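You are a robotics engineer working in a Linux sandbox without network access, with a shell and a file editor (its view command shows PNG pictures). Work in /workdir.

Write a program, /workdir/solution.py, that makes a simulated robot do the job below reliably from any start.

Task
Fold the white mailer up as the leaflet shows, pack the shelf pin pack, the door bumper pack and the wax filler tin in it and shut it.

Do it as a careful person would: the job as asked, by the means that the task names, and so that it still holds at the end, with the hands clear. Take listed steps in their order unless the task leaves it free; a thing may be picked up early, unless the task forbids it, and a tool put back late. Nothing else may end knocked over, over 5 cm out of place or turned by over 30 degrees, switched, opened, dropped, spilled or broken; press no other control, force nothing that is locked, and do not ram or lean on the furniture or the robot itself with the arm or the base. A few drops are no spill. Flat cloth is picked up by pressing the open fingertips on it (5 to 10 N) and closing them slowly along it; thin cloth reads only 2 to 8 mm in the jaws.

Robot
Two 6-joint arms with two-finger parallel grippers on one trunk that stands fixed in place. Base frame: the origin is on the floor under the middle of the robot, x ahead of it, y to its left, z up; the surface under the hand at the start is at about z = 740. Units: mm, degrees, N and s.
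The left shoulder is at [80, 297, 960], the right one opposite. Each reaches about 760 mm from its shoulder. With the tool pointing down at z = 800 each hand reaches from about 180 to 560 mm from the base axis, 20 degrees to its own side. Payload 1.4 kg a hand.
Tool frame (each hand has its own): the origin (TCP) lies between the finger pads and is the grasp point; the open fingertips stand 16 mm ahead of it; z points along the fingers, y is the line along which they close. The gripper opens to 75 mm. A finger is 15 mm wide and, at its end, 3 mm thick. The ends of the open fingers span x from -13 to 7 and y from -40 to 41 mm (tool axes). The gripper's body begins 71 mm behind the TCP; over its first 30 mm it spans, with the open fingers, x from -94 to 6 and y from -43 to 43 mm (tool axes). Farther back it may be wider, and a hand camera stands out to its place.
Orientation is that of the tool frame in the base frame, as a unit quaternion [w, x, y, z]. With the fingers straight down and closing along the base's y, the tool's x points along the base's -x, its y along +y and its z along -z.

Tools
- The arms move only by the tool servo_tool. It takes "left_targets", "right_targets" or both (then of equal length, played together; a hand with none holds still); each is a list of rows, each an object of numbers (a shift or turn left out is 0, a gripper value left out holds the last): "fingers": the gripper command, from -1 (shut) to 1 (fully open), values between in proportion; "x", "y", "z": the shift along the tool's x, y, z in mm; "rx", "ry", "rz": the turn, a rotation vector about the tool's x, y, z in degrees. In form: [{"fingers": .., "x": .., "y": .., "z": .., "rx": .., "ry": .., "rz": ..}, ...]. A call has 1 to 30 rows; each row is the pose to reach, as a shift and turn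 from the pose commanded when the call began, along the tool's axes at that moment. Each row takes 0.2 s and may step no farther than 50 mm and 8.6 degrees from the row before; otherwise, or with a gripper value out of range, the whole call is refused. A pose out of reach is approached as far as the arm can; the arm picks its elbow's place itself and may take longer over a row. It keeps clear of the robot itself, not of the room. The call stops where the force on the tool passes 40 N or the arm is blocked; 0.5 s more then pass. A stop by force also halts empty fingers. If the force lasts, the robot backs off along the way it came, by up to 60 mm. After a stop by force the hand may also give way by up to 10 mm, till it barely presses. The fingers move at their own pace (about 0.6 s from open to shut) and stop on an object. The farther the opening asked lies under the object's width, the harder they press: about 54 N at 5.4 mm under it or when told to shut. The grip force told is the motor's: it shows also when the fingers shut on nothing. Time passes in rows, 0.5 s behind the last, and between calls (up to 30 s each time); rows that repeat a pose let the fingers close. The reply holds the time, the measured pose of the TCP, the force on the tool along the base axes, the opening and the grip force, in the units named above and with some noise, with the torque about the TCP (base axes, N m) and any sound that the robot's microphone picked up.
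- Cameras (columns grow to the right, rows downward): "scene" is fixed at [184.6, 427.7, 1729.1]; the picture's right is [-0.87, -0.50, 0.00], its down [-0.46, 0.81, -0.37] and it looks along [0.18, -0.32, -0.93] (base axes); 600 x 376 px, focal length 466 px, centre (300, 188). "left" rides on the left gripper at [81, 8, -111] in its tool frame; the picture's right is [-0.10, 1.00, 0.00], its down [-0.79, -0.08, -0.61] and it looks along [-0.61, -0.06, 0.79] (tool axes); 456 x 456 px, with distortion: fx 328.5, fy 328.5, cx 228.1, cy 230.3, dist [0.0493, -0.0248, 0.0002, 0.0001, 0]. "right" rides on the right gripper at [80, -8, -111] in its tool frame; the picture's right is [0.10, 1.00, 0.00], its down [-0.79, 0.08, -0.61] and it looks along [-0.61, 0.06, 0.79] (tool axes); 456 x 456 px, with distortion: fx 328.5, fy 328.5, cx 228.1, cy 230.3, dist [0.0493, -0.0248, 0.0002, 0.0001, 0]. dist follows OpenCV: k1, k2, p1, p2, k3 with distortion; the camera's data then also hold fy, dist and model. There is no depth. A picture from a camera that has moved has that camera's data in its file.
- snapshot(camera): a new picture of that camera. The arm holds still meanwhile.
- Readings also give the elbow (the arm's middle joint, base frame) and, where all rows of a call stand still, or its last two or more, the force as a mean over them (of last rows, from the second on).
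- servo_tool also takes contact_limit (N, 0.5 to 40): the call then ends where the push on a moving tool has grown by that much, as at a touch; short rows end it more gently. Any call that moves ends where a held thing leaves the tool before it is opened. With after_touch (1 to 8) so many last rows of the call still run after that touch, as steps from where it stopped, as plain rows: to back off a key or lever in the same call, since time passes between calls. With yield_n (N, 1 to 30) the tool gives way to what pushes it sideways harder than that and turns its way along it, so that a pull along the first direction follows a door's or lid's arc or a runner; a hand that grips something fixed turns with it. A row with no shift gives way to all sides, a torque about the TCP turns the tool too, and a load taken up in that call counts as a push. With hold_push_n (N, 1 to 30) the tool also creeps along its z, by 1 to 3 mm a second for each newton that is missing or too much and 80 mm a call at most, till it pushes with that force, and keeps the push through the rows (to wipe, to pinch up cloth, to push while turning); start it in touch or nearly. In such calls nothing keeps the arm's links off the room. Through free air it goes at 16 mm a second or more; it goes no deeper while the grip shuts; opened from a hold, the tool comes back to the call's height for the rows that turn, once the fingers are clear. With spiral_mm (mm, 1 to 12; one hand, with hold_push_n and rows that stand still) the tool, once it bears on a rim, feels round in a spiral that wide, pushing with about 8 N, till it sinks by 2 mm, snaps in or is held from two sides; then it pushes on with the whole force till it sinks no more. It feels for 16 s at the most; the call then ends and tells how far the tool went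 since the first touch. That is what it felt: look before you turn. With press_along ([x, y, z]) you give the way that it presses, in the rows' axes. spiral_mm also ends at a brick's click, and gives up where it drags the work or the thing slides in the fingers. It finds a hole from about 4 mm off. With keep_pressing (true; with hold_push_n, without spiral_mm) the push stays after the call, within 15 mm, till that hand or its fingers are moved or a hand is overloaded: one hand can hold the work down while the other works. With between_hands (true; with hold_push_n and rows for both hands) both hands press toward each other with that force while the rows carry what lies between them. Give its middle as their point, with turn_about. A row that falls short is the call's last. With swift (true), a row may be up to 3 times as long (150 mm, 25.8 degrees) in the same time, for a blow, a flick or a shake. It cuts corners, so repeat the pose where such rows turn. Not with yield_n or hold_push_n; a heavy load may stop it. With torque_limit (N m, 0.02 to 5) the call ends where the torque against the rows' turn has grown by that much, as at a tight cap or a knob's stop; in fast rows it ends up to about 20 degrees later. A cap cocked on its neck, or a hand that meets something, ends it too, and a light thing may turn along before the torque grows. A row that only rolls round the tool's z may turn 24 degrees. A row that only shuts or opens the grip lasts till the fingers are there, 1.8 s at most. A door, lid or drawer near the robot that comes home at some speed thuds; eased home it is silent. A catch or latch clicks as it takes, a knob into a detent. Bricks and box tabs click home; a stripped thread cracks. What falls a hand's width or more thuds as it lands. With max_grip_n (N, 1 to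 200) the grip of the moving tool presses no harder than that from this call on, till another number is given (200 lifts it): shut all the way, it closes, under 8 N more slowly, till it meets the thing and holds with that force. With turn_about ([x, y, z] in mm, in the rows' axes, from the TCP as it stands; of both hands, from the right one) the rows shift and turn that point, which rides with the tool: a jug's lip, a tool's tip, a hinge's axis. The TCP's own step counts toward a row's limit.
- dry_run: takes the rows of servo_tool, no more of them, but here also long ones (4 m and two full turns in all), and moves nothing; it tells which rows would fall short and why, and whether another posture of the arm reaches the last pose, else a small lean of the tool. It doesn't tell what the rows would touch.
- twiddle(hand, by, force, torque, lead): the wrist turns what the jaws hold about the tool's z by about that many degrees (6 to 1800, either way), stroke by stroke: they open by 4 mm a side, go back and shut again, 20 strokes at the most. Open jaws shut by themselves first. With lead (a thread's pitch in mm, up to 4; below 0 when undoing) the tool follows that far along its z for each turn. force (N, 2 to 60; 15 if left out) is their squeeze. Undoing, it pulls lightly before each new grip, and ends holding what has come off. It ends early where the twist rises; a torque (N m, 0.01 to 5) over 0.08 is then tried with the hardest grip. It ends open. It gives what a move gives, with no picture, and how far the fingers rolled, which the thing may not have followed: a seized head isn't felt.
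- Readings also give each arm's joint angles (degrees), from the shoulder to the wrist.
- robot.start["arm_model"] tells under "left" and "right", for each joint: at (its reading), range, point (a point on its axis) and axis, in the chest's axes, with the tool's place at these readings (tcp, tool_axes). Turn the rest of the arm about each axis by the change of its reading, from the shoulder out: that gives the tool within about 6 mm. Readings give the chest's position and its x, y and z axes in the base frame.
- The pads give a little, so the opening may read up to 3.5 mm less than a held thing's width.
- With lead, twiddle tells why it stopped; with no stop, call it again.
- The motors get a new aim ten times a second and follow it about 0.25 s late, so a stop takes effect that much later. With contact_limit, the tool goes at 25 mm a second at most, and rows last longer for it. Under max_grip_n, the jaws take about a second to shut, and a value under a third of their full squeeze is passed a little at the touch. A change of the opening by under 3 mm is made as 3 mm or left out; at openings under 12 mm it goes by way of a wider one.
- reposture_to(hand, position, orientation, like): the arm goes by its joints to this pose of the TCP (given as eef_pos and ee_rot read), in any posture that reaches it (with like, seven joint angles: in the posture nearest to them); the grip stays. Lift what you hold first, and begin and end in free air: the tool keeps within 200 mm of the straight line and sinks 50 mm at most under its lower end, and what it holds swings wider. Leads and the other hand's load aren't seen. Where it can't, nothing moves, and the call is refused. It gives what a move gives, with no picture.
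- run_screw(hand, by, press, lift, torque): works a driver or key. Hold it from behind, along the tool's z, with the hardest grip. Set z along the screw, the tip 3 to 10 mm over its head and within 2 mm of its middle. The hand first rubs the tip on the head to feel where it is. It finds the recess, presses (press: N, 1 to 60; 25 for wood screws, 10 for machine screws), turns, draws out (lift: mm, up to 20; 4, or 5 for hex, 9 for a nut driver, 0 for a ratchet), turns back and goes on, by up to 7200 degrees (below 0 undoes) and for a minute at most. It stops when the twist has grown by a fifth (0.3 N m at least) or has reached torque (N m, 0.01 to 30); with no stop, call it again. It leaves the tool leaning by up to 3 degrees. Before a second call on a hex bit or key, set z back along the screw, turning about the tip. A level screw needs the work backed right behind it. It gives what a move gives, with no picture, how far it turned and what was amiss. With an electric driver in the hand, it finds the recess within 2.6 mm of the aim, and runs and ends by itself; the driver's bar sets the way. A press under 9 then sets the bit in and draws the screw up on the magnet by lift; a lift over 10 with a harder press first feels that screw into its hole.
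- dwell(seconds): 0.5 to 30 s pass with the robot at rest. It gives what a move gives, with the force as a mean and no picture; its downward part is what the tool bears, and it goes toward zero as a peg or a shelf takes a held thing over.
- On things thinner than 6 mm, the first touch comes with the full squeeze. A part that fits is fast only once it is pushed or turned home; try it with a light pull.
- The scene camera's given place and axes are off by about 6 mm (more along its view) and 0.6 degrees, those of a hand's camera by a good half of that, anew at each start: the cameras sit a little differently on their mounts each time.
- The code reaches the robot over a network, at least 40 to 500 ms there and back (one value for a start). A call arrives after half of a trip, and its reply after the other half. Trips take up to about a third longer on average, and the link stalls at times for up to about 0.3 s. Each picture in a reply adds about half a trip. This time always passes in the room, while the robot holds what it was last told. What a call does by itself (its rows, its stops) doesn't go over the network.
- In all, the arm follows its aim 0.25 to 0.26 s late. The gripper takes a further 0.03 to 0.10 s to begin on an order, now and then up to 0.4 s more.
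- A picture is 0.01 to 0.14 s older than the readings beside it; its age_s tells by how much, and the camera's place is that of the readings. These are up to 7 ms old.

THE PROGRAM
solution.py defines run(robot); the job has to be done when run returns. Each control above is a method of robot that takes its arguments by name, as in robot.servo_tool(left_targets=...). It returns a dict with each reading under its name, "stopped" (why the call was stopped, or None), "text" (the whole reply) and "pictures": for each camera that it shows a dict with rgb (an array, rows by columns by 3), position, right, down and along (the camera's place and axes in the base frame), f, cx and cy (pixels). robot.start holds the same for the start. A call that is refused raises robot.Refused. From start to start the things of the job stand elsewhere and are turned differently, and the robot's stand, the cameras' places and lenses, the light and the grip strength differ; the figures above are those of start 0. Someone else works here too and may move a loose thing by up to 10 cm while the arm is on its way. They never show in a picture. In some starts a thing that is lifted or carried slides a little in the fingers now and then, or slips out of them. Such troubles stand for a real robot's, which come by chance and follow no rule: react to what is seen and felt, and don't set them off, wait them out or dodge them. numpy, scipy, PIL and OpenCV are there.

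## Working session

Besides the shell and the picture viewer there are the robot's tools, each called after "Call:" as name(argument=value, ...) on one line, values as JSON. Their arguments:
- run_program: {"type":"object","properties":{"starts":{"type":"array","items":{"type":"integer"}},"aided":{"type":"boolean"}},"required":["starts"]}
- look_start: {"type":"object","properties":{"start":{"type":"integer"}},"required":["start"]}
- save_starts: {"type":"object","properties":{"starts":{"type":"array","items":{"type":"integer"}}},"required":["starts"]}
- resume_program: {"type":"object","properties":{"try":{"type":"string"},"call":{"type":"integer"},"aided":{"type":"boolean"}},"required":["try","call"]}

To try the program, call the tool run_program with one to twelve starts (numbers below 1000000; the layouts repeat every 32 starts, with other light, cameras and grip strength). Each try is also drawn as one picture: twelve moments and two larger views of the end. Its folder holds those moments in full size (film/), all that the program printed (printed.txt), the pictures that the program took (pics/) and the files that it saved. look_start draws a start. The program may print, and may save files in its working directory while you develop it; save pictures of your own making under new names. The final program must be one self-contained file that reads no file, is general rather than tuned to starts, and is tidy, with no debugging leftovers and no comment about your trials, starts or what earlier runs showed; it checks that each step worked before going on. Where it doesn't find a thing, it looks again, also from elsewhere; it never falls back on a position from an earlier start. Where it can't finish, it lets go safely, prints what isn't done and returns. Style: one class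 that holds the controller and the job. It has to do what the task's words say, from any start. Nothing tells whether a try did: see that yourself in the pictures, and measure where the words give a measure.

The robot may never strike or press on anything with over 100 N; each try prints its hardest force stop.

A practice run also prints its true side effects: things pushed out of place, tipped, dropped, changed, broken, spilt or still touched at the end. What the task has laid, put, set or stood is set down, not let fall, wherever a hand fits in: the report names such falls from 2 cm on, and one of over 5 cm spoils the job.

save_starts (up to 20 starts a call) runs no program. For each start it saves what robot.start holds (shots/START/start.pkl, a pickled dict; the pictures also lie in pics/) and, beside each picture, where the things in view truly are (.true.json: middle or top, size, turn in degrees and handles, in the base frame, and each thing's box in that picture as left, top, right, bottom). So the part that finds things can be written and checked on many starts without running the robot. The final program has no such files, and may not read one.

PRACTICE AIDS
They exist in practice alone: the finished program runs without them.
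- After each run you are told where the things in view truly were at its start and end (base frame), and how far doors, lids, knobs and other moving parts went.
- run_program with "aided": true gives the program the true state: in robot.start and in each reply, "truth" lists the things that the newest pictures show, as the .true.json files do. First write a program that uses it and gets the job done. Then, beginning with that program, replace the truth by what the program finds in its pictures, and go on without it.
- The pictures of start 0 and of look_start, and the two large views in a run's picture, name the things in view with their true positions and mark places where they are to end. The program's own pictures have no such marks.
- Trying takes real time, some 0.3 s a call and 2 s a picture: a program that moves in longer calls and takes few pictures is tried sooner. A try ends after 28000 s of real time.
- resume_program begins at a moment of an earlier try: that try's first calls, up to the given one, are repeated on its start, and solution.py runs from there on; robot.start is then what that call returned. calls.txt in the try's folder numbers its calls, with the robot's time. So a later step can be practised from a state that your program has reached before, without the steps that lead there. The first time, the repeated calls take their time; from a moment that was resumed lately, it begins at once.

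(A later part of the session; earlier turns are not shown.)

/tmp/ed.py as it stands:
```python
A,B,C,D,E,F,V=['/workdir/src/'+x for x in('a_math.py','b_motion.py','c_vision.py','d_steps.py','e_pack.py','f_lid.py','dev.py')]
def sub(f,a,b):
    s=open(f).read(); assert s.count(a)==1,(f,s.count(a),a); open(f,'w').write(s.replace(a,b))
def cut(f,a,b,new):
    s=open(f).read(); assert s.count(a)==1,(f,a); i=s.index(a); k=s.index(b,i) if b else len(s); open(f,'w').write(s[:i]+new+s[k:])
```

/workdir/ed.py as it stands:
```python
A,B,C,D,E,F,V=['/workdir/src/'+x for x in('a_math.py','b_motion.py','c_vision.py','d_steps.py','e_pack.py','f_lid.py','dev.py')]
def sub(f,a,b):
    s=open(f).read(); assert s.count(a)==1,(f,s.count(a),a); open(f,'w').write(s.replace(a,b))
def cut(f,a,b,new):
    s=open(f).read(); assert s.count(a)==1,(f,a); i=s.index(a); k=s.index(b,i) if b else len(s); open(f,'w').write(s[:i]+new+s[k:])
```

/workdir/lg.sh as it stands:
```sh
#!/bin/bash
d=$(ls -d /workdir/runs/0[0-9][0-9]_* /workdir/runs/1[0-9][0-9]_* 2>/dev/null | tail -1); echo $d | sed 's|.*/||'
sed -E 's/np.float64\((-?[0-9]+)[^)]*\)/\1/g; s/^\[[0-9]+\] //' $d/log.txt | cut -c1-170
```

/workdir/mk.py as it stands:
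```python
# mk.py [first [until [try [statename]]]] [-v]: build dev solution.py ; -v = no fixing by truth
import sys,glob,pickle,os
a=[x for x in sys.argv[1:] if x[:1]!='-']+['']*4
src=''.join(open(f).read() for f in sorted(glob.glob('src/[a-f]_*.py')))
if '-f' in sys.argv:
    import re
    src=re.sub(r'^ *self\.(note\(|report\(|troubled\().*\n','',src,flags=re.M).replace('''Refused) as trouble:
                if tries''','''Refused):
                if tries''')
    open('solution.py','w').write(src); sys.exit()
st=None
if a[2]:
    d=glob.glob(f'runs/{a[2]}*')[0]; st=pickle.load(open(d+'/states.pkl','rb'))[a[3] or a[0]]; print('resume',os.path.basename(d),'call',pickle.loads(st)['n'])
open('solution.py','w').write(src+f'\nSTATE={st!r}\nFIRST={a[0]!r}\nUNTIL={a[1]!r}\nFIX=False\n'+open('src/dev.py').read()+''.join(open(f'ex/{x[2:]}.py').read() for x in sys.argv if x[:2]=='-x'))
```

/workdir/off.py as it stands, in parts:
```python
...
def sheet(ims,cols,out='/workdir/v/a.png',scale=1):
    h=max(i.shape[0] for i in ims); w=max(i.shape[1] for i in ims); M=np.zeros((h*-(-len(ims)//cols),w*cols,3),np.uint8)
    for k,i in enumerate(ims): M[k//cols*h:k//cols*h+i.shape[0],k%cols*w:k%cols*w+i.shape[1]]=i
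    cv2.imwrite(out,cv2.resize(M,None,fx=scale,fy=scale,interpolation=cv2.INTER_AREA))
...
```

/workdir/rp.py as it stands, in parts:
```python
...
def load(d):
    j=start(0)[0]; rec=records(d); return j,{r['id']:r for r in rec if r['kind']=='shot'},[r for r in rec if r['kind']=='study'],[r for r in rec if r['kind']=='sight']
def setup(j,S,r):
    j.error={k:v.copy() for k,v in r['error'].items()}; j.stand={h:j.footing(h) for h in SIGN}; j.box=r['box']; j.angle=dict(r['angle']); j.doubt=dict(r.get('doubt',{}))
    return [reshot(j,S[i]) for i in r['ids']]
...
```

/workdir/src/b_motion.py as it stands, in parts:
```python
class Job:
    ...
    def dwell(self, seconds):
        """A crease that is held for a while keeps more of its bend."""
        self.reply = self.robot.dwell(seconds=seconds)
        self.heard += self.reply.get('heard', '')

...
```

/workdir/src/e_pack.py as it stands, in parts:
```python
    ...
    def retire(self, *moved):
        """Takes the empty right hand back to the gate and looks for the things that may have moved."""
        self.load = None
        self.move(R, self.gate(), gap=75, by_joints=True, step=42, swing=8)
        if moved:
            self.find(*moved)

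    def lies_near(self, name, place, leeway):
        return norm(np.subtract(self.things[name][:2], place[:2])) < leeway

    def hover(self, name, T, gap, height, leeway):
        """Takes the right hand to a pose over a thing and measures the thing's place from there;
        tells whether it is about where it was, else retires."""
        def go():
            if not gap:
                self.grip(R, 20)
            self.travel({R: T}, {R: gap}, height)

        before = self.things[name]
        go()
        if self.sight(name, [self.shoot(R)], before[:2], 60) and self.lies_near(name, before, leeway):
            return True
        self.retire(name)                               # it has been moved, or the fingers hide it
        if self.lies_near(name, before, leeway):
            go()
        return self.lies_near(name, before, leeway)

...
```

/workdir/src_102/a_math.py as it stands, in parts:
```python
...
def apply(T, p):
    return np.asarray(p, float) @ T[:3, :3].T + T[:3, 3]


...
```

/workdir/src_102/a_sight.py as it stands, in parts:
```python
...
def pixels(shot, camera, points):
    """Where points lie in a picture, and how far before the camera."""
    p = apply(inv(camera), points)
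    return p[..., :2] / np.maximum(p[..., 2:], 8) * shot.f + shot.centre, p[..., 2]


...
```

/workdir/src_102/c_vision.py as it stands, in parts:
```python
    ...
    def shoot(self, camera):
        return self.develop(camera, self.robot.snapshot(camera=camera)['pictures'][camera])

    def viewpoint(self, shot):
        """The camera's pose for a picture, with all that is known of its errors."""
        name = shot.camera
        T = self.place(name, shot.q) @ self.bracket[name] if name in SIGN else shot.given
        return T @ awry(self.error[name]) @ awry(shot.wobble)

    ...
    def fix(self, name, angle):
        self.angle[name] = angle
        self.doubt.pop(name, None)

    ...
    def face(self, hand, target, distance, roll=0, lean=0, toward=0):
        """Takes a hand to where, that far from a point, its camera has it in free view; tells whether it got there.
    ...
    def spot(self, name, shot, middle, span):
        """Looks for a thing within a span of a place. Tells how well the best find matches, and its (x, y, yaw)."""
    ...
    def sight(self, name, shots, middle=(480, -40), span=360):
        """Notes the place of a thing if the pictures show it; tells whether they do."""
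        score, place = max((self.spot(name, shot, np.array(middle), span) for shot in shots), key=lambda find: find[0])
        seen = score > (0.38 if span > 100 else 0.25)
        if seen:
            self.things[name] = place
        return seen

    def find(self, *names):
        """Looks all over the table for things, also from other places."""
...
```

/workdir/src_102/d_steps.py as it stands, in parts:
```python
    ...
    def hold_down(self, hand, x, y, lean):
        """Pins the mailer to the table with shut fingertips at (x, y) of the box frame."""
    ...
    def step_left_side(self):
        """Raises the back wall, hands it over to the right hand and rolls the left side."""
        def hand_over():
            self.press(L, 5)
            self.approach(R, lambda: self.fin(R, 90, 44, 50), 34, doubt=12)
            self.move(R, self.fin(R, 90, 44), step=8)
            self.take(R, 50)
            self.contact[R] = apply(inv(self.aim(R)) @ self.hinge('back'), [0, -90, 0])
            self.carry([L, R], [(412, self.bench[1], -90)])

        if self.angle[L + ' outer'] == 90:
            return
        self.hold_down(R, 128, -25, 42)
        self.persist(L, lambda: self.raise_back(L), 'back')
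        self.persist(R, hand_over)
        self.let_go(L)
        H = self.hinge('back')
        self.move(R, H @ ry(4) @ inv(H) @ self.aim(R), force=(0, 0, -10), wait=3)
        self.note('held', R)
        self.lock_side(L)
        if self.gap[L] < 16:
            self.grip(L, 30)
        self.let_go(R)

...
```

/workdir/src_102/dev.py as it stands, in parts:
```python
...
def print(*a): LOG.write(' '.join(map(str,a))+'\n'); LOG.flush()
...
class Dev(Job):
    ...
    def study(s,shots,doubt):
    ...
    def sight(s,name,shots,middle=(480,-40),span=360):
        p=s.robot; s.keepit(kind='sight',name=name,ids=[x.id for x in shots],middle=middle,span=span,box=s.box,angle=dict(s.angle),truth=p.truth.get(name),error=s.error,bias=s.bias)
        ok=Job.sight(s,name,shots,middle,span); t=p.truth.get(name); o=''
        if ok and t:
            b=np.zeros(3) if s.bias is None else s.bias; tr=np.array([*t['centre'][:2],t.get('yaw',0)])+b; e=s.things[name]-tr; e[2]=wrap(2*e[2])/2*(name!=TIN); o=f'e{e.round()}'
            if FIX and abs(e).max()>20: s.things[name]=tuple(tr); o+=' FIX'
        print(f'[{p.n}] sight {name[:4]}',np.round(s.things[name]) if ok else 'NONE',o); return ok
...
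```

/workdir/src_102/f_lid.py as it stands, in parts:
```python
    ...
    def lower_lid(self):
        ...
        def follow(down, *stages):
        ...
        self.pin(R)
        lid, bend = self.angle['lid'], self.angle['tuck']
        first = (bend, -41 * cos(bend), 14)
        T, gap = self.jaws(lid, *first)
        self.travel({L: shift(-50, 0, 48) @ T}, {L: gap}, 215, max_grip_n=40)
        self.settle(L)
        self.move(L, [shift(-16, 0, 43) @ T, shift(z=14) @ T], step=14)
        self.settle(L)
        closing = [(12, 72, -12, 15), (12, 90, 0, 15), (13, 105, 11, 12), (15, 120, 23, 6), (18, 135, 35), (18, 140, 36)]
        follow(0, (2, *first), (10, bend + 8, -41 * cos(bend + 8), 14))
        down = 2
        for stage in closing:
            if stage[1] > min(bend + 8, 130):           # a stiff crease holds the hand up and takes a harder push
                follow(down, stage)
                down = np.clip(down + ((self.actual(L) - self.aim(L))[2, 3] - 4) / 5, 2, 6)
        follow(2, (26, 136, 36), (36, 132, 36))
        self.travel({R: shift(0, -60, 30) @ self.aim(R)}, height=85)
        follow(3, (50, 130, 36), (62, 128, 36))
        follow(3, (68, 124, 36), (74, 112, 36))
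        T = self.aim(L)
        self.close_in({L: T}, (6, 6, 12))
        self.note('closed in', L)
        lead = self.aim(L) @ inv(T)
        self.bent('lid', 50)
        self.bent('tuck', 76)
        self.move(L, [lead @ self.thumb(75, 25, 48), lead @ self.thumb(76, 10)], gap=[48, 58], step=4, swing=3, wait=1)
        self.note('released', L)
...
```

```bash
cd /workdir && grep -o 'edge.*' runs/103_start1033/log.txt; sed -n '/== carry/,/== left_side/p' runs/103_start1033/log.txt | grep -oE '^== [a-z_]+|B\([^)]*\)' | tr '\n' ' '; echo; for d in runs/0{68,70,93}_* runs/103_*; do e=$(grep -o 'edge.*' $d/log.txt | cut -c6-8); b=$(sed -n '1,/look raise_back/p' $d/log.txt | grep -oE 'B\([^)]*\)' | tail -1);  m=$(sed -n '/== left_side/,/held/p' $d/log.txt | grep -oE 'B\([^)]*\)' | sed -E 's/.*,([0-9]+)\)/\1/' | sort -n | tail -1); echo "$e ${d##*start} $b max$m"; done | sort | tail -22 | tr '\n' ';'
```

```text
edge 352.0
== carry B(418,165,-9,0) B(372,166,-90,0) == front_ears B(373,169,-89,0) B(372,169,-89,2) B(372,169,-89,0) B(370,169,-89,1) == crease_sides B(370,165,-89,0) B(370,163,-89,0) B(369,167,-90,0) B(370,169,-89,0) B(370,164,-89,0) == back_ears B(371,162,-89,0) B(370,165,-89,0) B(367,167,-90,0) B(368,169,-91,0) B(363,171,-90,0) B(366,171,-91,0) B(366,169,-90,0) == left_side 
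254 225 B(373,173,-89,0) max1;254 226 B(375,183,-89,0) max1;254 231 B(375,222,-92,0) max1;254 238 B(372,208,-91,0) max0;254 246 B(370,206,-91,0) max1;302 1032 B(376,206,-91,0) max1;302 228 B(371,206,-91,0) max0;302 232 B(370,202,-91,0) max1;302 234 B(391,169,-92,0) max0;302 239 B(380,211,-92,0) max1;304 221 B(366,205,-88,0) max2;304 241 B(371,177,-91,0) max1;304 243 B(375,182,-90,0) max0;304 245 B(373,213,-91,0) max1;306 242 B(367,181,-90,0) max0;352 1033 B(365,172,-89,10) max22;352 218 B(377,217,-93,0) max5;352 237 B(373,188,-89,0) max6;352 249 B(374,170,-89,0) max4;352 250 B(373,214,-89,0) max9;354 233 B(376,179,-90,0) max6;356 217 B(377,177,-91,0) max4;
```

```bash
cd /workdir && python3 - <<'E'
from ed import *
sub(D,"        self.hold_down(R, 128, -25, 42)\n","        self.hold_down(R, 128, max(-25, self.near + 22 - self.box[0, 3]), 42)       # beyond the table's edge it would tip\n")
E
for s in 1026 1031; do grep -B3 -A12 landed runs/103_start$s/log.txt | cut -c1-110 | sed -E 's/np.float64//g'; echo; done; grep -l landed runs/0[5-9]*/log.txt | wc -l; ls -d runs/0[5-9]* | wc -l
```

```text
[411] shelf pin pack (216, 30) 
[413] sight shel [ 647. -148.   36.] e[-1.  1. -2.]
[416] sight shel [ 625. -142.  116.] e[-23.   7.  78.]
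[421] landed r [265 249 19] e[1 8 14] F[1 -7 4] g68.8/0
[425] sight shel [ 625. -142.  116.] e[-24.   7.  78.]
[425] sight door [ 518. -131.  124.] e[-4.  2. -2.]
[425] sight wax  [ 406. -169.    0.] e[-1.  2.  0.]
[425] fetch shelf pin pack to ((527.0), (-36.0)) by [] 
[428] sight shel [ 646. -148.   36.] e[-3.  1. -2.]
[431] sight shel [ 625. -142.  116.] e[-24.   7.  78.]
[435] hooked r [280 249 18] e[1 1 0] F[1 -5 7] g0.0/0
[436] drawn r [165 148 18] e[-7 -2 0] F[0 4 4] g0.0/0
[441] sight shel [543. -37.  38.] e[-5. -3. -2.]
[441] sight door [ 518. -132.  124.] e[-4.  1. -2.]
[441] sight wax  [ 406. -169.    0.] e[-1.  2.  0.]
[441] fetch shelf pin pack to ((387.0), (-76.0)) by [] 

[431] sight wax  [268. -66.   0.] e[ 3.  3. -0.]
[431] door bumper pack (172, 24) 
[433] sight door [ 532. -152.   78.] e[-1.  1. -2.]
[437] landed r [280 145 12] e[0 2 7] F[0 1 5] g65.9/0
[441] sight door [ 521. -148.   82.] e[-12.   5.   2.]
[441] sight wax  [267. -66.   0.] e[ 2.  3. -0.]
[441] fetch door bumper pack to ((497.0), (-128.0)) by [] 
[444] sight door [ 532. -150.   82.] e[-1.  3.  2.]
[447] sight door [ 521. -149.   82.] e[-12.   4.   2.]
[451] hooked r [307 158 11] e[4 -1 -2] F[-1 -1 8] g0.7/0
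[452] drawn r [282 133 11] e[-1 -2 -2] F[1 3 5] g0.4/0
[457] sight door [ 512. -127.   82.] e[-3.  3.  1.]
[457] sight wax  [268. -66.   0.] e[ 3.  3. -0.]
[457] door bumper pack (172, 24) 
[459] sight door [ 514. -127.   80.] e[-1.  3. -1.]
[464] gripped r [254 122 1] e[-1 -3 -4] F[0 1 1] g40.7/15

4
197
```

```bash
cd /workdir && cat > t87.py <<'E'
from rp import *
j,S,T,G=load(sys.argv[1]); ims=[]
for r in G:
    if r['ids'][-1][0] in map(int,sys.argv[2].split(',')) and r['name'][:4]==sys.argv[3]:
        shots=setup(j,S,r); j.near=300
        for s in shots:
            sc,p=j.spot(r['name'],s,np.array(r['middle']),r['span']); print(s.id,round(float(sc),2),np.round(p) if p else p)
            im=np.uint8(np.clip(s.rgb[...,::-1],0,255)); uv=pixels(s,j.viewpoint(s),np.array([r['truth']['centre']],float))[0][0].astype(int)
            im=cv2.copyMakeBorder(im,80,80,80,80,0)[uv[1]:uv[1]+160,uv[0]:uv[0]+160]; ims.append(cv2.resize(im,None,fx=2,fy=2))
sheet(ims,len(ims))
E
python3 t87.py 103_start1026 413,416,428 shel
```

```text
(413, 'right') 0.8 [ 647. -148.   36.]
(415, 'scene') 0.0 None
(416, 'right') 0.39 [ 625. -142.  116.]
(428, 'right') 0.62 [ 646. -148.   36.]
```

View /workdir/v/a.png

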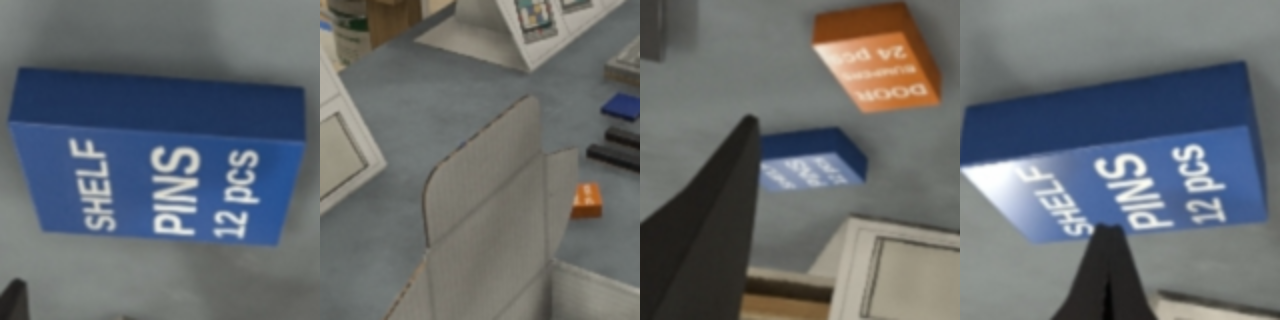

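```bash
cd /workdir && python3 - <<'E'
from ed import *
sub(C,'''        """Notes the place of a thing if the pictures show it; tells whether they do."""''','''        """Notes the place of a thing if the pictures show it; tells how well they do, or 0."""''')
sub(C,"""        seen = score > (0.38 if span > 100 else 0.25)
        if seen:
            self.things[name] = place
        return seen
""","""        if score <= (0.38 if span > 100 else 0.25):
            return 0
        self.things[name] = place
        return score
""")
sub(E,"""        if self.sight(name, [self.shoot(R)], before[:2], 60) and self.lies_near(name, before, leeway):
            return True
        self.retire(name)                               # it has been moved, or the fingers hide it
""","""        score = self.sight(name, [self.shoot(R)], before[:2], 60)
        if score and self.lies_near(name, before, leeway):
            return True
        self.retire()
        if score < 0.55:                                # it has been moved far, or the fingers hide it
            self.find(name)
""")
sub(F,"(15, 120, 23, 6), (18, 135, 35), (18, 140, 36)]","(15, 118, 23, 6), (18, 127, 35), (18, 130, 36)]")
sub(F,"if stage[1] > min(bend + 8, 130):","if stage[1] > min(bend + 8, 125):")
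sub(F,"follow(2, (26, 136, 36), (36, 132, 36))","follow(2, (26, 128, 36), (36, 126, 36))")
sub(F,"follow(3, (50, 130, 36), (62, 128, 36))","follow(3, (50, 124, 36), (62, 123, 36))")
sub(F,"follow(3, (68, 124, 36), (74, 112, 36))","follow(3, (68, 120, 36), (74, 110, 36))")
E
cat > ex/watch.py <<'E'

_run=run
def run(robot):
    j=_run(robot)
    for k in range(3):
        j.robot.dwell(seconds=30); j.face(R, apply(j.box, (0, 0, 50)), 150, 0, 45, 40); j.shoot(R); print('later',j.robot.truth['lid'],j.robot.truth['tuck'])
E
python3 mk.py lid '' 103_start1032 -xwatch
```

```text
resume 103_start1032 call 561
```

Call:
resume_program(try="103_start1032", call=561, aided=true)

```text
start 1032: the program ran to its end; ended at 1167 s after 47 calls; force stops 0; side effects: none; picture: runs/104_start1032/film.png
truly, at the start (base frame, mm): white mailer middle [546.0, 96.0, 741.0], turned 24.0 degrees; shelf pin pack middle [578.0, -115.0, 749.0], turned 97.0 degrees; white mailer inside top [544.0, 100.0, 743.0], turned 24.0 degrees; door bumper pack middle [357.0, -129.0, 748.0], turned -51.0 degrees; wax filler tin middle [366.0, -211.0, 749.0], turned -95.0 degrees; white mailer left inner wall middle [365.0, 17.0, 741.0], turned to 0.0 degrees (shut 90.0, open 0.0); white mailer left wall top middle [398.0, 31.0, 741.0], turned to 0.0 degrees (shut 90.0, open 0.0); white mailer left back ear middle [401.0, 134.0, 741.0], turned to 0.0 degrees (shut 90.0, open 0.0); white mailer left outer wall middle [431.0, 46.0, 741.0], turned to 0.0 degrees (shut 90.0, open 0.0); white mailer left lid wing middle [374.0, 225.0, 741.0], turned to 0.0 degrees (shut 90.0, open 0.0); black liner middle [500.0, -285.0, 747.0], turned 0.0 degrees; white mailer left front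 ear middle [475.0, -36.0, 741.0], turned to -0.0 degrees (shut 90.0, open 0.0); black liner middle [500.0, -330.0, 747.0], turned 0.0 degrees; white mailer back wall middle [508.0, 182.0, 741.0], turned to -0.0 degrees (shut 90.0, open 0.0); blue square tile middle [385.0, -400.0, 745.0], turned -90.0 degrees; white mailer lid middle [471.0, 267.0, 741.0], turned to -0.0 degrees (shut 90.0, open 0.0)
truly, at the end (base frame, mm): white mailer right wall top middle [371.0, -51.0, 807.0], turned to 80.8 degrees (shut 90.0, open 0.0); white mailer right lid wing middle [373.0, -43.0, 780.0], turned to 89.1 degrees (shut 90.0, open 0.0); white mailer right outer wall middle [371.0, -54.0, 774.0], turned to 89.6 degrees (shut 90.0, open 0.0); white mailer right inner wall middle [372.0, -47.0, 776.0], turned to 98.5 degrees (shut 90.0, open 0.0); white mailer right front ear middle [337.0, -47.0, 773.0], turned to 89.6 degrees (shut 90.0, open 0.0); white mailer lid middle [380.0, 39.0, 804.0], turned to 91.3 degrees (shut 90.0, open 0.0); white mailer tuck flap middle [321.0, 45.0, 773.0], turned to 88.3 degrees (shut 90.0, open 0.0); white mailer front wall middle [318.0, 45.0, 774.0], turned to 89.4 degrees (shut 90.0, open 0.0); white mailer back wall middle [441.0, 33.0, 774.0], turned to 90.9 degrees (shut 90.0, open 0.0); white mailer left wall top middle [389.0, 129.0, 807.0], turned to 79.7 degrees (shut 90.0, open 0.0); white mailer left lid wing middle [389.0, 120.0, 780.0], turned to 90.4 degrees (shut 90.0, open 0.0); white mailer left inner wall middle [388.0, 125.0, 776.0], turned to 99.6 degrees (shut 90.0, open 0.0); white mailer left outer wall middle [389.0, 132.0, 774.0], turned to 89.7 degrees (shut 90.0, open 0.0); black liner middle [500.0, -285.0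, 747.0], turned 0.0 degrees; black liner middle [500.0, -330.0, 747.0], turned 0.0 degrees; blue square tile middle [385.0, -400.0, 745.0], turned -90.0 degrees
truly, parts that move: white mailer left inner wall turns from 90 (shut) to 0 (open) degrees: 0 at the start, 0 to 136.3 on the way, 99.6 at the end; white mailer left wall top turns from 90 (shut) to 0 (open) degrees: 0 at the start, -0.5 to 83.1 on the way, 79.7 at the end; white mailer left back ear turns from 90 (shut) to 0 (open) degrees: 0 at the start, 0 to 153.5 on the way, 89.6 at the end; white mailer left outer wall turns from 90 (shut) to 0 (open) degrees: 0 at the start, -0.1 to 90.4 on the way, 89.7 at the end; white mailer left lid wing turns from 90 (shut) to 0 (open) degrees: 0 at the start, 0 to 152.3 on the way, 90.4 at the end; white mailer left front ear turns from 90 (shut) to 0 (open) degrees: -0 at the start, -41.4 to 153.6 on the way, 89.6 at the end; white mailer back wall turns from 90 (shut) to 0 (open) degrees: -0 at the start, -0.4 to 91.2 on the way, 90.9 at the end; white mailer lid turns from 90 (shut) to 0 (open) degrees: -0 at the start, -6.6 to 91.3 on the way, 91.3 at the end
```

```bash
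cd /workdir && ./lg.sh | grep -v '!!' | tail -n +7 | sed -E 's/ B\([^)]*\)//' | cut -c1-100
```

```text
(15, 118, 23, 6) l [5 22 165] e[5 -1 5] F[-1 -3 3] g41.5/1 tuck:112
(18, 127, 35) l [5 27 160] e[5 7 9] F[-1 -2 4] g33.6/2 lid:9 tuck:122
(18, 130, 36) l [4 27 156] e[4 6 7] F[0 -4 4] g32.8/2 tuck:128
(36, 126, 36) l [6 4 138] e[6 7 5] F[1 3 2] g32.8/2 lid:27 tuck:132
(62, 123, 36) l [6 -25 103] e[6 2 5] F[1 2 1] g34.2/3 lid:55 tuck:129
(74, 110, 36) l [3 -39 72] e[3 -3 -6] F[1 1 2] g40.9/2 lid:77 tuck:112
closed in l [-3 -37 74] e[-3 -9 -13] F[-1 -2 2] g41.2/2 tuck:102
released l [-6 -43 82] e[-6 -3 -9] F[-2 -2 2] g58.3/0
down l [-5 -46 70] e[-5 -2 -6] F[0 0 4] g58.3/0 lid:88 tuck:92
pressed l [-8 -45 64] e[-8 -1 -12] F[0 -1 14] g58.3/0 lid:91 tuck:88
look shut_lid 0.77 e[ 3.1  9.  -1.3] 
look step_lid 0.78 e[0.4 4.5 0.9] lid=92(+0~2) 
== end [599] t=1068
later 91.3 88.3
later 91.3 88.3
later 91.3 88.3
```

```bash
cd /workdir && python3 - <<'E'
from ed import *
sub(F,"follow(2, (26, 128, 36), (36, 126, 36))","follow(2, (26, 126, 36), (36, 123, 36))")
sub(F,"follow(3, (50, 124, 36), (62, 123, 36))","follow(3, (50, 123, 36), (62, 123, 36))")
E
cat > t88.py <<'E'
from rp import *
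import glob
ims=[]
def hole(j,s):
    uv,depth=pixels(s,j.viewpoint(s),apply(j.box,np.array([(82,-48,70.)])))
    scale=s.f/depth[0]
    patch=cv2.getRectSubPix(s.rgb.mean(2),(int(44*scale),)*2,tuple(map(float,uv[0])))
    dark=np.uint8(patch<0.3*np.percentile(patch,80))
    return 2*cv2.distanceTransform(dark,cv2.DIST_L2,5).max()/scale,uv[0],patch
for d in sorted(p.split('/')[1] for a in sys.argv[1:] for p in glob.glob(f'runs/{a}*/rec.pkl')):
  j,S,T,_=load(d)
  for r in T:
    if r['who']!='step_lid' or len(r['ids'])<2 or r['ids'][1][1]!='right': continue
    shots=setup(j,S,r); j.fix('lid',91)
    try: j.study(shots,r['arg'])
    except Trouble: pass
    h,uv,p=hole(j,shots[1]); t=shots[1].r['truth']['lid']
    im=cv2.resize(cv2.cvtColor(np.uint8(np.clip(p,0,255)),cv2.COLOR_GRAY2BGR),(130,130)); cv2.putText(im,f'{t:.0f}: {h:.1f}',(2,125),0,.5,(0,0,255),2); ims.append((t,im))
sheet([i for _,i in sorted(ims,key=lambda x:x[0])],12)
E
python3 t88.py 09[0-3] 09[78] 10[34]
```

```text
(no output)
```

View /workdir/v/a.png

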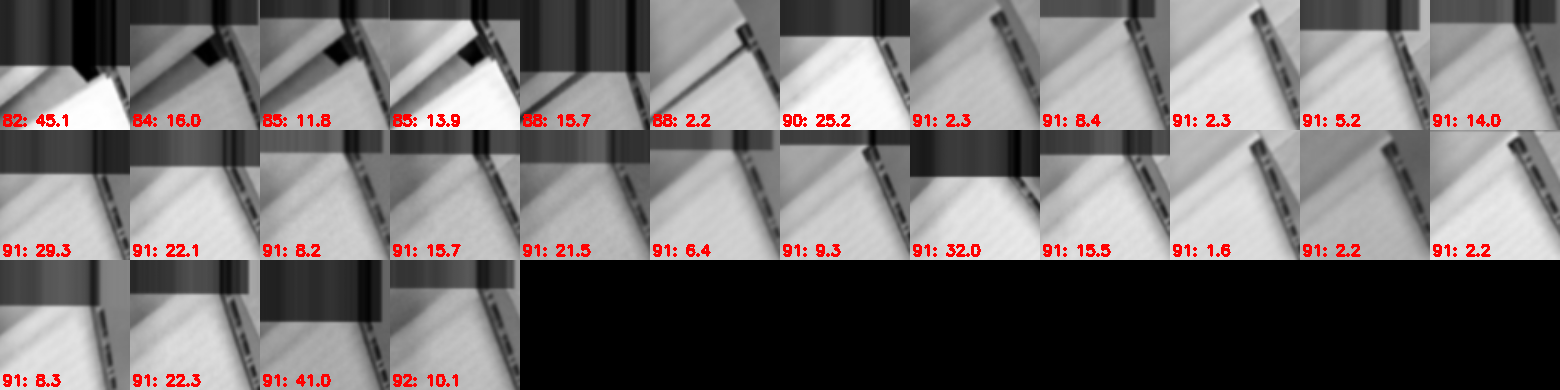

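```bash
cd /workdir && wc -l src/*.py && cat src/f_lid.py
```

```text
   215 src/a_math.py
   139 src/a_sight.py
   294 src/b_motion.py
   379 src/c_vision.py
   488 src/d_steps.py
    97 src/dev.py
   210 src/e_pack.py
   287 src/f_lid.py
  2109 total

    # ---------------------------------------------------------------- shutting

    def pin(self, hand, x=80, y=-34):
        """Holds the box down with shut fingers laid on the front end of a side wall."""
        def at(rise=0.0):
            side = 90 + 105 * SIGN[hand]
            return self.box @ shift(-x * SIGN[hand], y, 69 + rise) @ tool(side + 110 * SIGN[hand], 57, side)

        if norm(self.force[hand]):
            return
        self.approach(hand, lambda: at(14), 0, max_grip_n=20)
        self.move(hand, at(10))
        self.settle(hand)
        self.move(hand, at(), step=5)
        self.press(hand, 9)
        self.note('pinned', hand)

    def fold_wing(self, hand):
        name = hand + ' wing'

        def at(a, back=0.0):
            H = self.hinge(name)
            up = np.sign(H[2, 1])
            return H @ ry(-a) @ shift(36, up * 82) @ rx(-90 * up) @ tool(0, 38) @ shift(z=-back)

        self.approach(hand, lambda: at(self.angle[name], 45), 40, 185, name)
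        self.twist(hand, name, at)
        if self.angle['tuck'] > 20:                     # the hand has bent it back
            self.bent('tuck', 16)
        self.look(hand)

    def step_wings(self):
        for hand, other in ((R, L), (L, R)):
            if self.angle[hand + ' wing'] >= 82:
                continue
            self.park(other)
            self.take_wall(hand)
            x, y, yaw = {L: (378, 30, -95), R: (372, -12, -81)}[hand]
            self.carry([hand], [(max(x, self.near + 42), y, yaw)])
            self.let_go(hand, 30, 40)
            self.move(hand, shift(0, 60 * SIGN[hand], 20) @ self.aim(hand))
            self.look(hand, doubt=8)
            self.pin(other)
            for _ in range(3):
                if self.angle[hand + ' wing'] < 82:
                    self.fold_wing(hand)
            if self.angle[hand + ' wing'] < 82:
                raise Trouble(f'the {hand} wing does not stay in')
            self.fix(hand + ' wing', self.angle[hand + ' wing'])
            if hand == R:
                self.park(R, L)

    def step_tuck(self):
        def at(lid, a, back=0.0, along=0):
            H = self.hinge('tuck', {**self.angle, 'lid': lid})
            return self.across(H, (38 + back) * cos(a), (38 + back) * sin(a), a - 90, along, 40)

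        self.step_wings()
        if self.angle['tuck'] > 35:
            return
        self.pin(R)
        self.approach(L, lambda: at(self.angle['lid'], self.angle['tuck'], 14, -100), 50, height=215)
        lid, start = self.angle['lid'], self.angle['tuck']
        self.move(L, at(lid, start), step=14)
        self.take(L, 35)
        self.move(L, [at(*stage) for stage in np.linspace((lid, start), (-14, 90), 16)[1:]], wait=1)
        self.note('over', L)
        self.dwell(7)
        self.move(L, [at(*stage) for stage in np.linspace((-14, 90), (3, 47), 7)[1:]])
        self.fingers(L, 30)
        self.move(L, at(3, 47, 28))
        self.bent('lid', 3, 4)
        self.bent('tuck', 43, 8)
        self.look(L, R)
        self.move(L, shift(-20, 0, 25) @ self.aim(L))
        if self.angle['tuck'] <= 35:
            raise Trouble('the tuck takes no crease')

    def jaws(self, lid, bend, depth, slack=0.0):
        """Tool pose and opening with one fingertip on the tuck and the other behind the lid,
        `depth` under their crease."""
        near, far = apply(ry(-bend), (34 + slack / 2, 0, -1.5))[::2], np.array([-depth, -1.5 - slack])
        H = self.hinge('tuck', {**self.angle, 'lid': lid})
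        return self.across(H, *near, heading(far - near), 0, 32, norm(far - near) / 2), norm(far - near)

    def thumb(self, lid, tilt=0, gap=58):
        """Tool pose with one fingertip on the lid and the other free before it."""
        H = self.hinge('tuck', {**self.angle, 'lid': lid})
        return self.across(H, -36, -1.5, tilt - lid - 90, 0, 32, -gap / 2)

    def open_lid(self):
        """Bends a half shut lid back up, with one finger before the edge of the tuck."""
        def at(lid, before=0):
            H = self.hinge('tuck', {**self.angle, 'lid': lid})
            edge, tilt = apply(ry(-self.angle['tuck']), (57, 0, 0))[::2], np.interp(lid, (0, 50), (8, 30))
            return self.across(H, *edge, tilt - lid - 90, 0, 32, 37.5 - before) @ shift(z=26)

        self.pin(R, 83, -54)                            # clear of the wing
        self.approach(L, lambda: at(self.angle['lid'], 14) @ shift(z=-50), 75, 215)
        start = self.angle['lid']
        self.bent('lid', 14)
        self.move(L, [at(start, 14)] + [at(lid) for lid in np.linspace(start, -16, 8)], step=12, swing=4)
        self.note('opened', L)
        self.dwell(8)
        self.move(L, [at(lid) for lid in np.linspace(-6, 28, 4)] + [at(28, 8) @ shift(z=-55)], step=14)
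        self.doubt['tuck'] = 16
        with suppress(Trouble):
            self.measure(L, 'lid', 'tuck')

    def lower_lid(self):
        """Clamps the tuck under the lid between the fingers and leads it down behind the front wall."""
        def follow(down, *stages):
            poses, gaps = zip(*(self.jaws(max(angle, min(angle + lid - 3, 38)), *rest) for angle, *rest in stages))
            self.bent('lid', max(lid, 0.6 * stages[-1][0] - 8))       # where they spring to if let go
            self.bent('tuck', max(bend, 0.6 * stages[-1][1] - 16))
            self.move(L, list(poses), gap=list(gaps), force=(0, 0, -down), step=5, swing=3, wait=1)
            self.note(f'{stages[-1]}', L)
            if norm((self.actual(L) - self.aim(L))[:3, 3]) > 28:
                raise Trouble('the lid does not follow the hand')

        self.pin(R)
        lid, bend = self.angle['lid'], self.angle['tuck']
        first = (bend, -41 * cos(bend), 14)
        T, gap = self.jaws(lid, *first)
        self.travel({L: shift(-50, 0, 48) @ T}, {L: gap}, 215, max_grip_n=40)
        self.settle(L)
        self.move(L, [shift(-16, 0, 43) @ T, shift(z=14) @ T], step=14)
        self.settle(L)
        closing = [(12, 72, -12, 15), (12, 90, 0, 15), (13, 105, 11, 12), (15, 118, 23, 6), (18, 127, 35), (18, 130, 36)]
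        follow(0, (2, *first), (10, bend + 8, -41 * cos(bend + 8), 14))
        down = 2
        for stage in closing:
            if stage[1] > min(bend + 8, 125):           # a stiff crease holds the hand up and takes a harder push
                follow(down, stage)
                down = np.clip(down + ((self.actual(L) - self.aim(L))[2, 3] - 4) / 5, 2, 6)
        follow(2, (26, 126, 36), (36, 123, 36))
        self.travel({R: shift(0, -60, 30) @ self.aim(R)}, height=85)
        follow(3, (50, 123, 36), (62, 123, 36))
        follow(3, (68, 120, 36), (74, 110, 36))
        T = self.aim(L)
        self.close_in({L: T}, (6, 6, 12))
        self.note('closed in', L)
        lead = self.aim(L) @ inv(T)
        self.bent('lid', 50)
        self.bent('tuck', 76)
        self.move(L, [lead @ self.thumb(75, 25, 48), lead @ self.thumb(76, 10)], gap=[48, 58], step=4, swing=3, wait=1)
        self.note('released', L)
        self.move(L, [lead @ self.thumb(82), lead @ self.thumb(90)], step=4, swing=3, wait=1)

    def shut_lid(self):
        """Brings the lid down, presses it home and sees that it does not spring open."""
        if self.angle['lid'] < (62 if self.doubt['lid'] <= 4 else 45):
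            if self.angle['lid'] > 16:
                self.open_lid()
            self.step_tuck()
            self.lower_lid()
        else:
            self.approach(L, lambda: shift(z=25) @ self.thumb(self.angle['lid']), 58, 170)
            self.move(L, [self.thumb(a) for a in np.linspace(self.angle['lid'], 90, 5)], step=4, swing=3, wait=1)
        self.note('down', L)
        self.press(L, 7, 5)
        self.press(L, 15, 6)
        self.dwell(10)
        self.note('pressed', L)
        height = apply(self.actual(L), TIP)[2] - TABLE
        self.press(L, 3)
        self.move(L, shift(z=70) @ self.aim(L), force=(0, 0, 0), step=8)
        self.fix('lid', 91)
        self.fix('tuck', 88)
        with suppress(Trouble):
            if 55 < height < 72 and self.look(L, doubt=8) > 0.52:
                return self.park(L)
        self.bent('lid', 52)
        self.bent('tuck', 58)
        raise Trouble('the lid does not stay shut')

    def step_lid(self):
        """Shuts the lid and looks from the side whether it has stayed all the way down."""
        for least in (87.5, 86, 84.5):
            self.shut_lid()
            self.bent('lid', 89, 8)
            if self.face(R, apply(self.box, (0, 0, 50)), 150, 0, 45, 40):
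                self.look(R)
            self.park(R)
            if self.angle['lid'] > least:
                return
        raise Trouble('the lid stands ajar')

    # ---------------------------------------------------------------- the job

    def free(self, hand):
        """Lets go of the mailer and lifts the hand out over it."""
        tip = apply(inv(self.box) @ self.aim(hand), TIP)
        with suppress(Trouble):
            self.let_go(hand, 75 if self.opening(hand) > 16 else self.opening(hand) + 22)
        for height in (120, 180, 235) if norm(tip[:2]) < 130 else (120,):
            with suppress(Trouble):
                self.move(hand, self.raised(self.aim(hand), height), step=15)

    def withdraw(self):
        """Sets down or lets go of what the hands hold and takes them aside."""
        self.told = dict.fromkeys(SIGN)
        for hand in SIGN:
            with suppress(Trouble):
                self.relax(hand)
        if self.load and self.gap[R] == 0 and self.holds(self.load[0]):
            with suppress(Trouble):
                self.move(R, [self.raised(self.aim(R), 100), self.gate()], by_joints=True, step=24)
                self.put(*self.load, 55)
        self.load = None
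        for hand in sorted(SIGN, key=self.opening, reverse=True):       # the one that holds the mailer down goes last
            if not self.parked(hand):
                self.free(hand)
                self.park(hand, height=0)

    def recover(self):
        """Finds out anew how the mailer and the things lie."""
        self.withdraw()
        if self.left:
            loose = [name for name in PANELS if name in self.doubt or ('wing' in name and self.angle[name])]
            shots, fits = [self.shoot('scene')], [(0, self.box, self.angle)]
            for lid in (0, 25, 50, 91) if self.angle['lid'] > 10 else [self.angle['lid']]:
                self.box, self.angle, self.doubt = fits[0][1], {**fits[0][2], 'lid': lid}, dict.fromkeys(loose, 20)
                with suppress(Trouble):
                    fits.append((self.study(shots, 16), self.box, self.angle))
            _, self.box, self.angle = max(fits, key=lambda fit: fit[0])
            self.doubt = dict.fromkeys(loose, 20)       # one view alone may fit two angles
            hand = L if self.box[1, 3] > 0 else R
            self.face(hand, apply(self.box, (0, 0, 30)), 190)
            self.look(hand, doubt=12)
            with suppress(Trouble):
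                self.measure(hand, *loose)
            self.withdraw()

    def attempt(self, step, mend):
        """Carries out a step; if it meets with trouble, mends matters and does it again."""
        for tries in range(1, 5):
            try:
                if tries > 1:
                    mend()
                return step()
            except (Trouble, self.robot.Refused) as trouble:
                self.troubled(trouble)
                if tries == 4:
                    raise

    def persist(self, hand, step, *flaps):
        """Attempts a step with one hand while the other goes on holding the mailer down."""
        def anew():
            self.press(L if hand == R else R, 10)
            self.free(hand)
            self.doubt.update(dict.fromkeys(flaps, 20))
            with suppress(Trouble):
                self.measure(hand, *flaps)

        self.attempt(step, anew)

    def run(self):
        """Takes the steps in their order. If one fails for good, lets go and tells what is not done."""
        steps = [(self.step_calibrate, 'find the blank and the things'),
                 (self.step_clear, 'make room'),
                 (self.step_turn, 'turn the blank'),
                 (self.step_front, 'raise the front wall'),
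                 (self.step_carry, 'bring the blank before both hands'),
                 (self.step_front_ears, 'fold the front ears in'),
                 (self.step_crease_sides, 'crease the sides'),
                 (self.step_back_ears, 'fold the back ears in'),
                 (self.step_left_side, 'raise the back wall and lock the left side'),
                 (self.step_right_side, 'lock the right side'),
                 (self.step_pack, 'pack the things'),
                 (self.step_wings, "fold the lid's wings in"),
                 (self.step_tuck, 'crease the tuck'),
                 (self.step_lid, 'shut the lid')]
        for k, (step, _) in enumerate(steps):
            try:
                self.attempt(step, self.recover)
            except (Trouble, self.robot.Refused) as trouble:
                with suppress(Trouble, self.robot.Refused):
                    self.withdraw()
                print(f'Gave up: {trouble}. Not done: {", ".join(words for _, words in steps[k:])}.')
                return
        print('The mailer is folded, packed and shut.')


def run(robot):
    Job(robot).run()
```

```bash
cd /workdir && cat t88.py && cat mk.py
```

```text
from rp import *
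import glob
ims=[]
def hole(j,s):
    uv,depth=pixels(s,j.viewpoint(s),apply(j.box,np.array([(82,-48,70.)])))
    scale=s.f/depth[0]
    patch=cv2.getRectSubPix(s.rgb.mean(2),(int(44*scale),)*2,tuple(map(float,uv[0])))
    dark=np.uint8(patch<0.3*np.percentile(patch,80))
    return 2*cv2.distanceTransform(dark,cv2.DIST_L2,5).max()/scale,uv[0],patch
for d in sorted(p.split('/')[1] for a in sys.argv[1:] for p in glob.glob(f'runs/{a}*/rec.pkl')):
  j,S,T,_=load(d)
  for r in T:
    if r['who']!='step_lid' or len(r['ids'])<2 or r['ids'][1][1]!='right': continue
    shots=setup(j,S,r); j.fix('lid',91)
    try: j.study(shots,r['arg'])
    except Trouble: pass
    h,uv,p=hole(j,shots[1]); t=shots[1].r['truth']['lid']
    im=cv2.resize(cv2.cvtColor(np.uint8(np.clip(p,0,255)),cv2.COLOR_GRAY2BGR),(130,130)); cv2.putText(im,f'{t:.0f}: {h:.1f}',(2,125),0,.5,(0,0,255),2); ims.append((t,im))
sheet([i for _,i in sorted(ims,key=lambda x:x[0])],12)
# mk.py [first [until [try [statename]]]] [-v]: build dev solution.py ; -v = no fixing by truth
import sys,glob,pickle,os
a=[x for x in sys.argv[1:] if x[:1]!='-']+['']*4
src=''.join(open(f).read() for f in sorted(glob.glob('src/[a-f]_*.py')))
if '-f' in sys.argv:
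    import re
    src=re.sub(r'^ *self\.(note\(|report\(|troubled\().*\n','',src,flags=re.M).replace('''Refused) as trouble:
                if tries''','''Refused):
                if tries''')
    open('solution.py','w').write(src); sys.exit()
st=None
if a[2]:
    d=glob.glob(f'runs/{a[2]}*')[0]; st=pickle.load(open(d+'/states.pkl','rb'))[a[3] or a[0]]; print('resume',os.path.basename(d),'call',pickle.loads(st)['n'])
open('solution.py','w').write(src+f'\nSTATE={st!r}\nFIRST={a[0]!r}\nUNTIL={a[1]!r}\nFIX=False\n'+open('src/dev.py').read()+''.join(open(f'ex/{x[2:]}.py').read() for x in sys.argv if x[:2]=='-x'))
```

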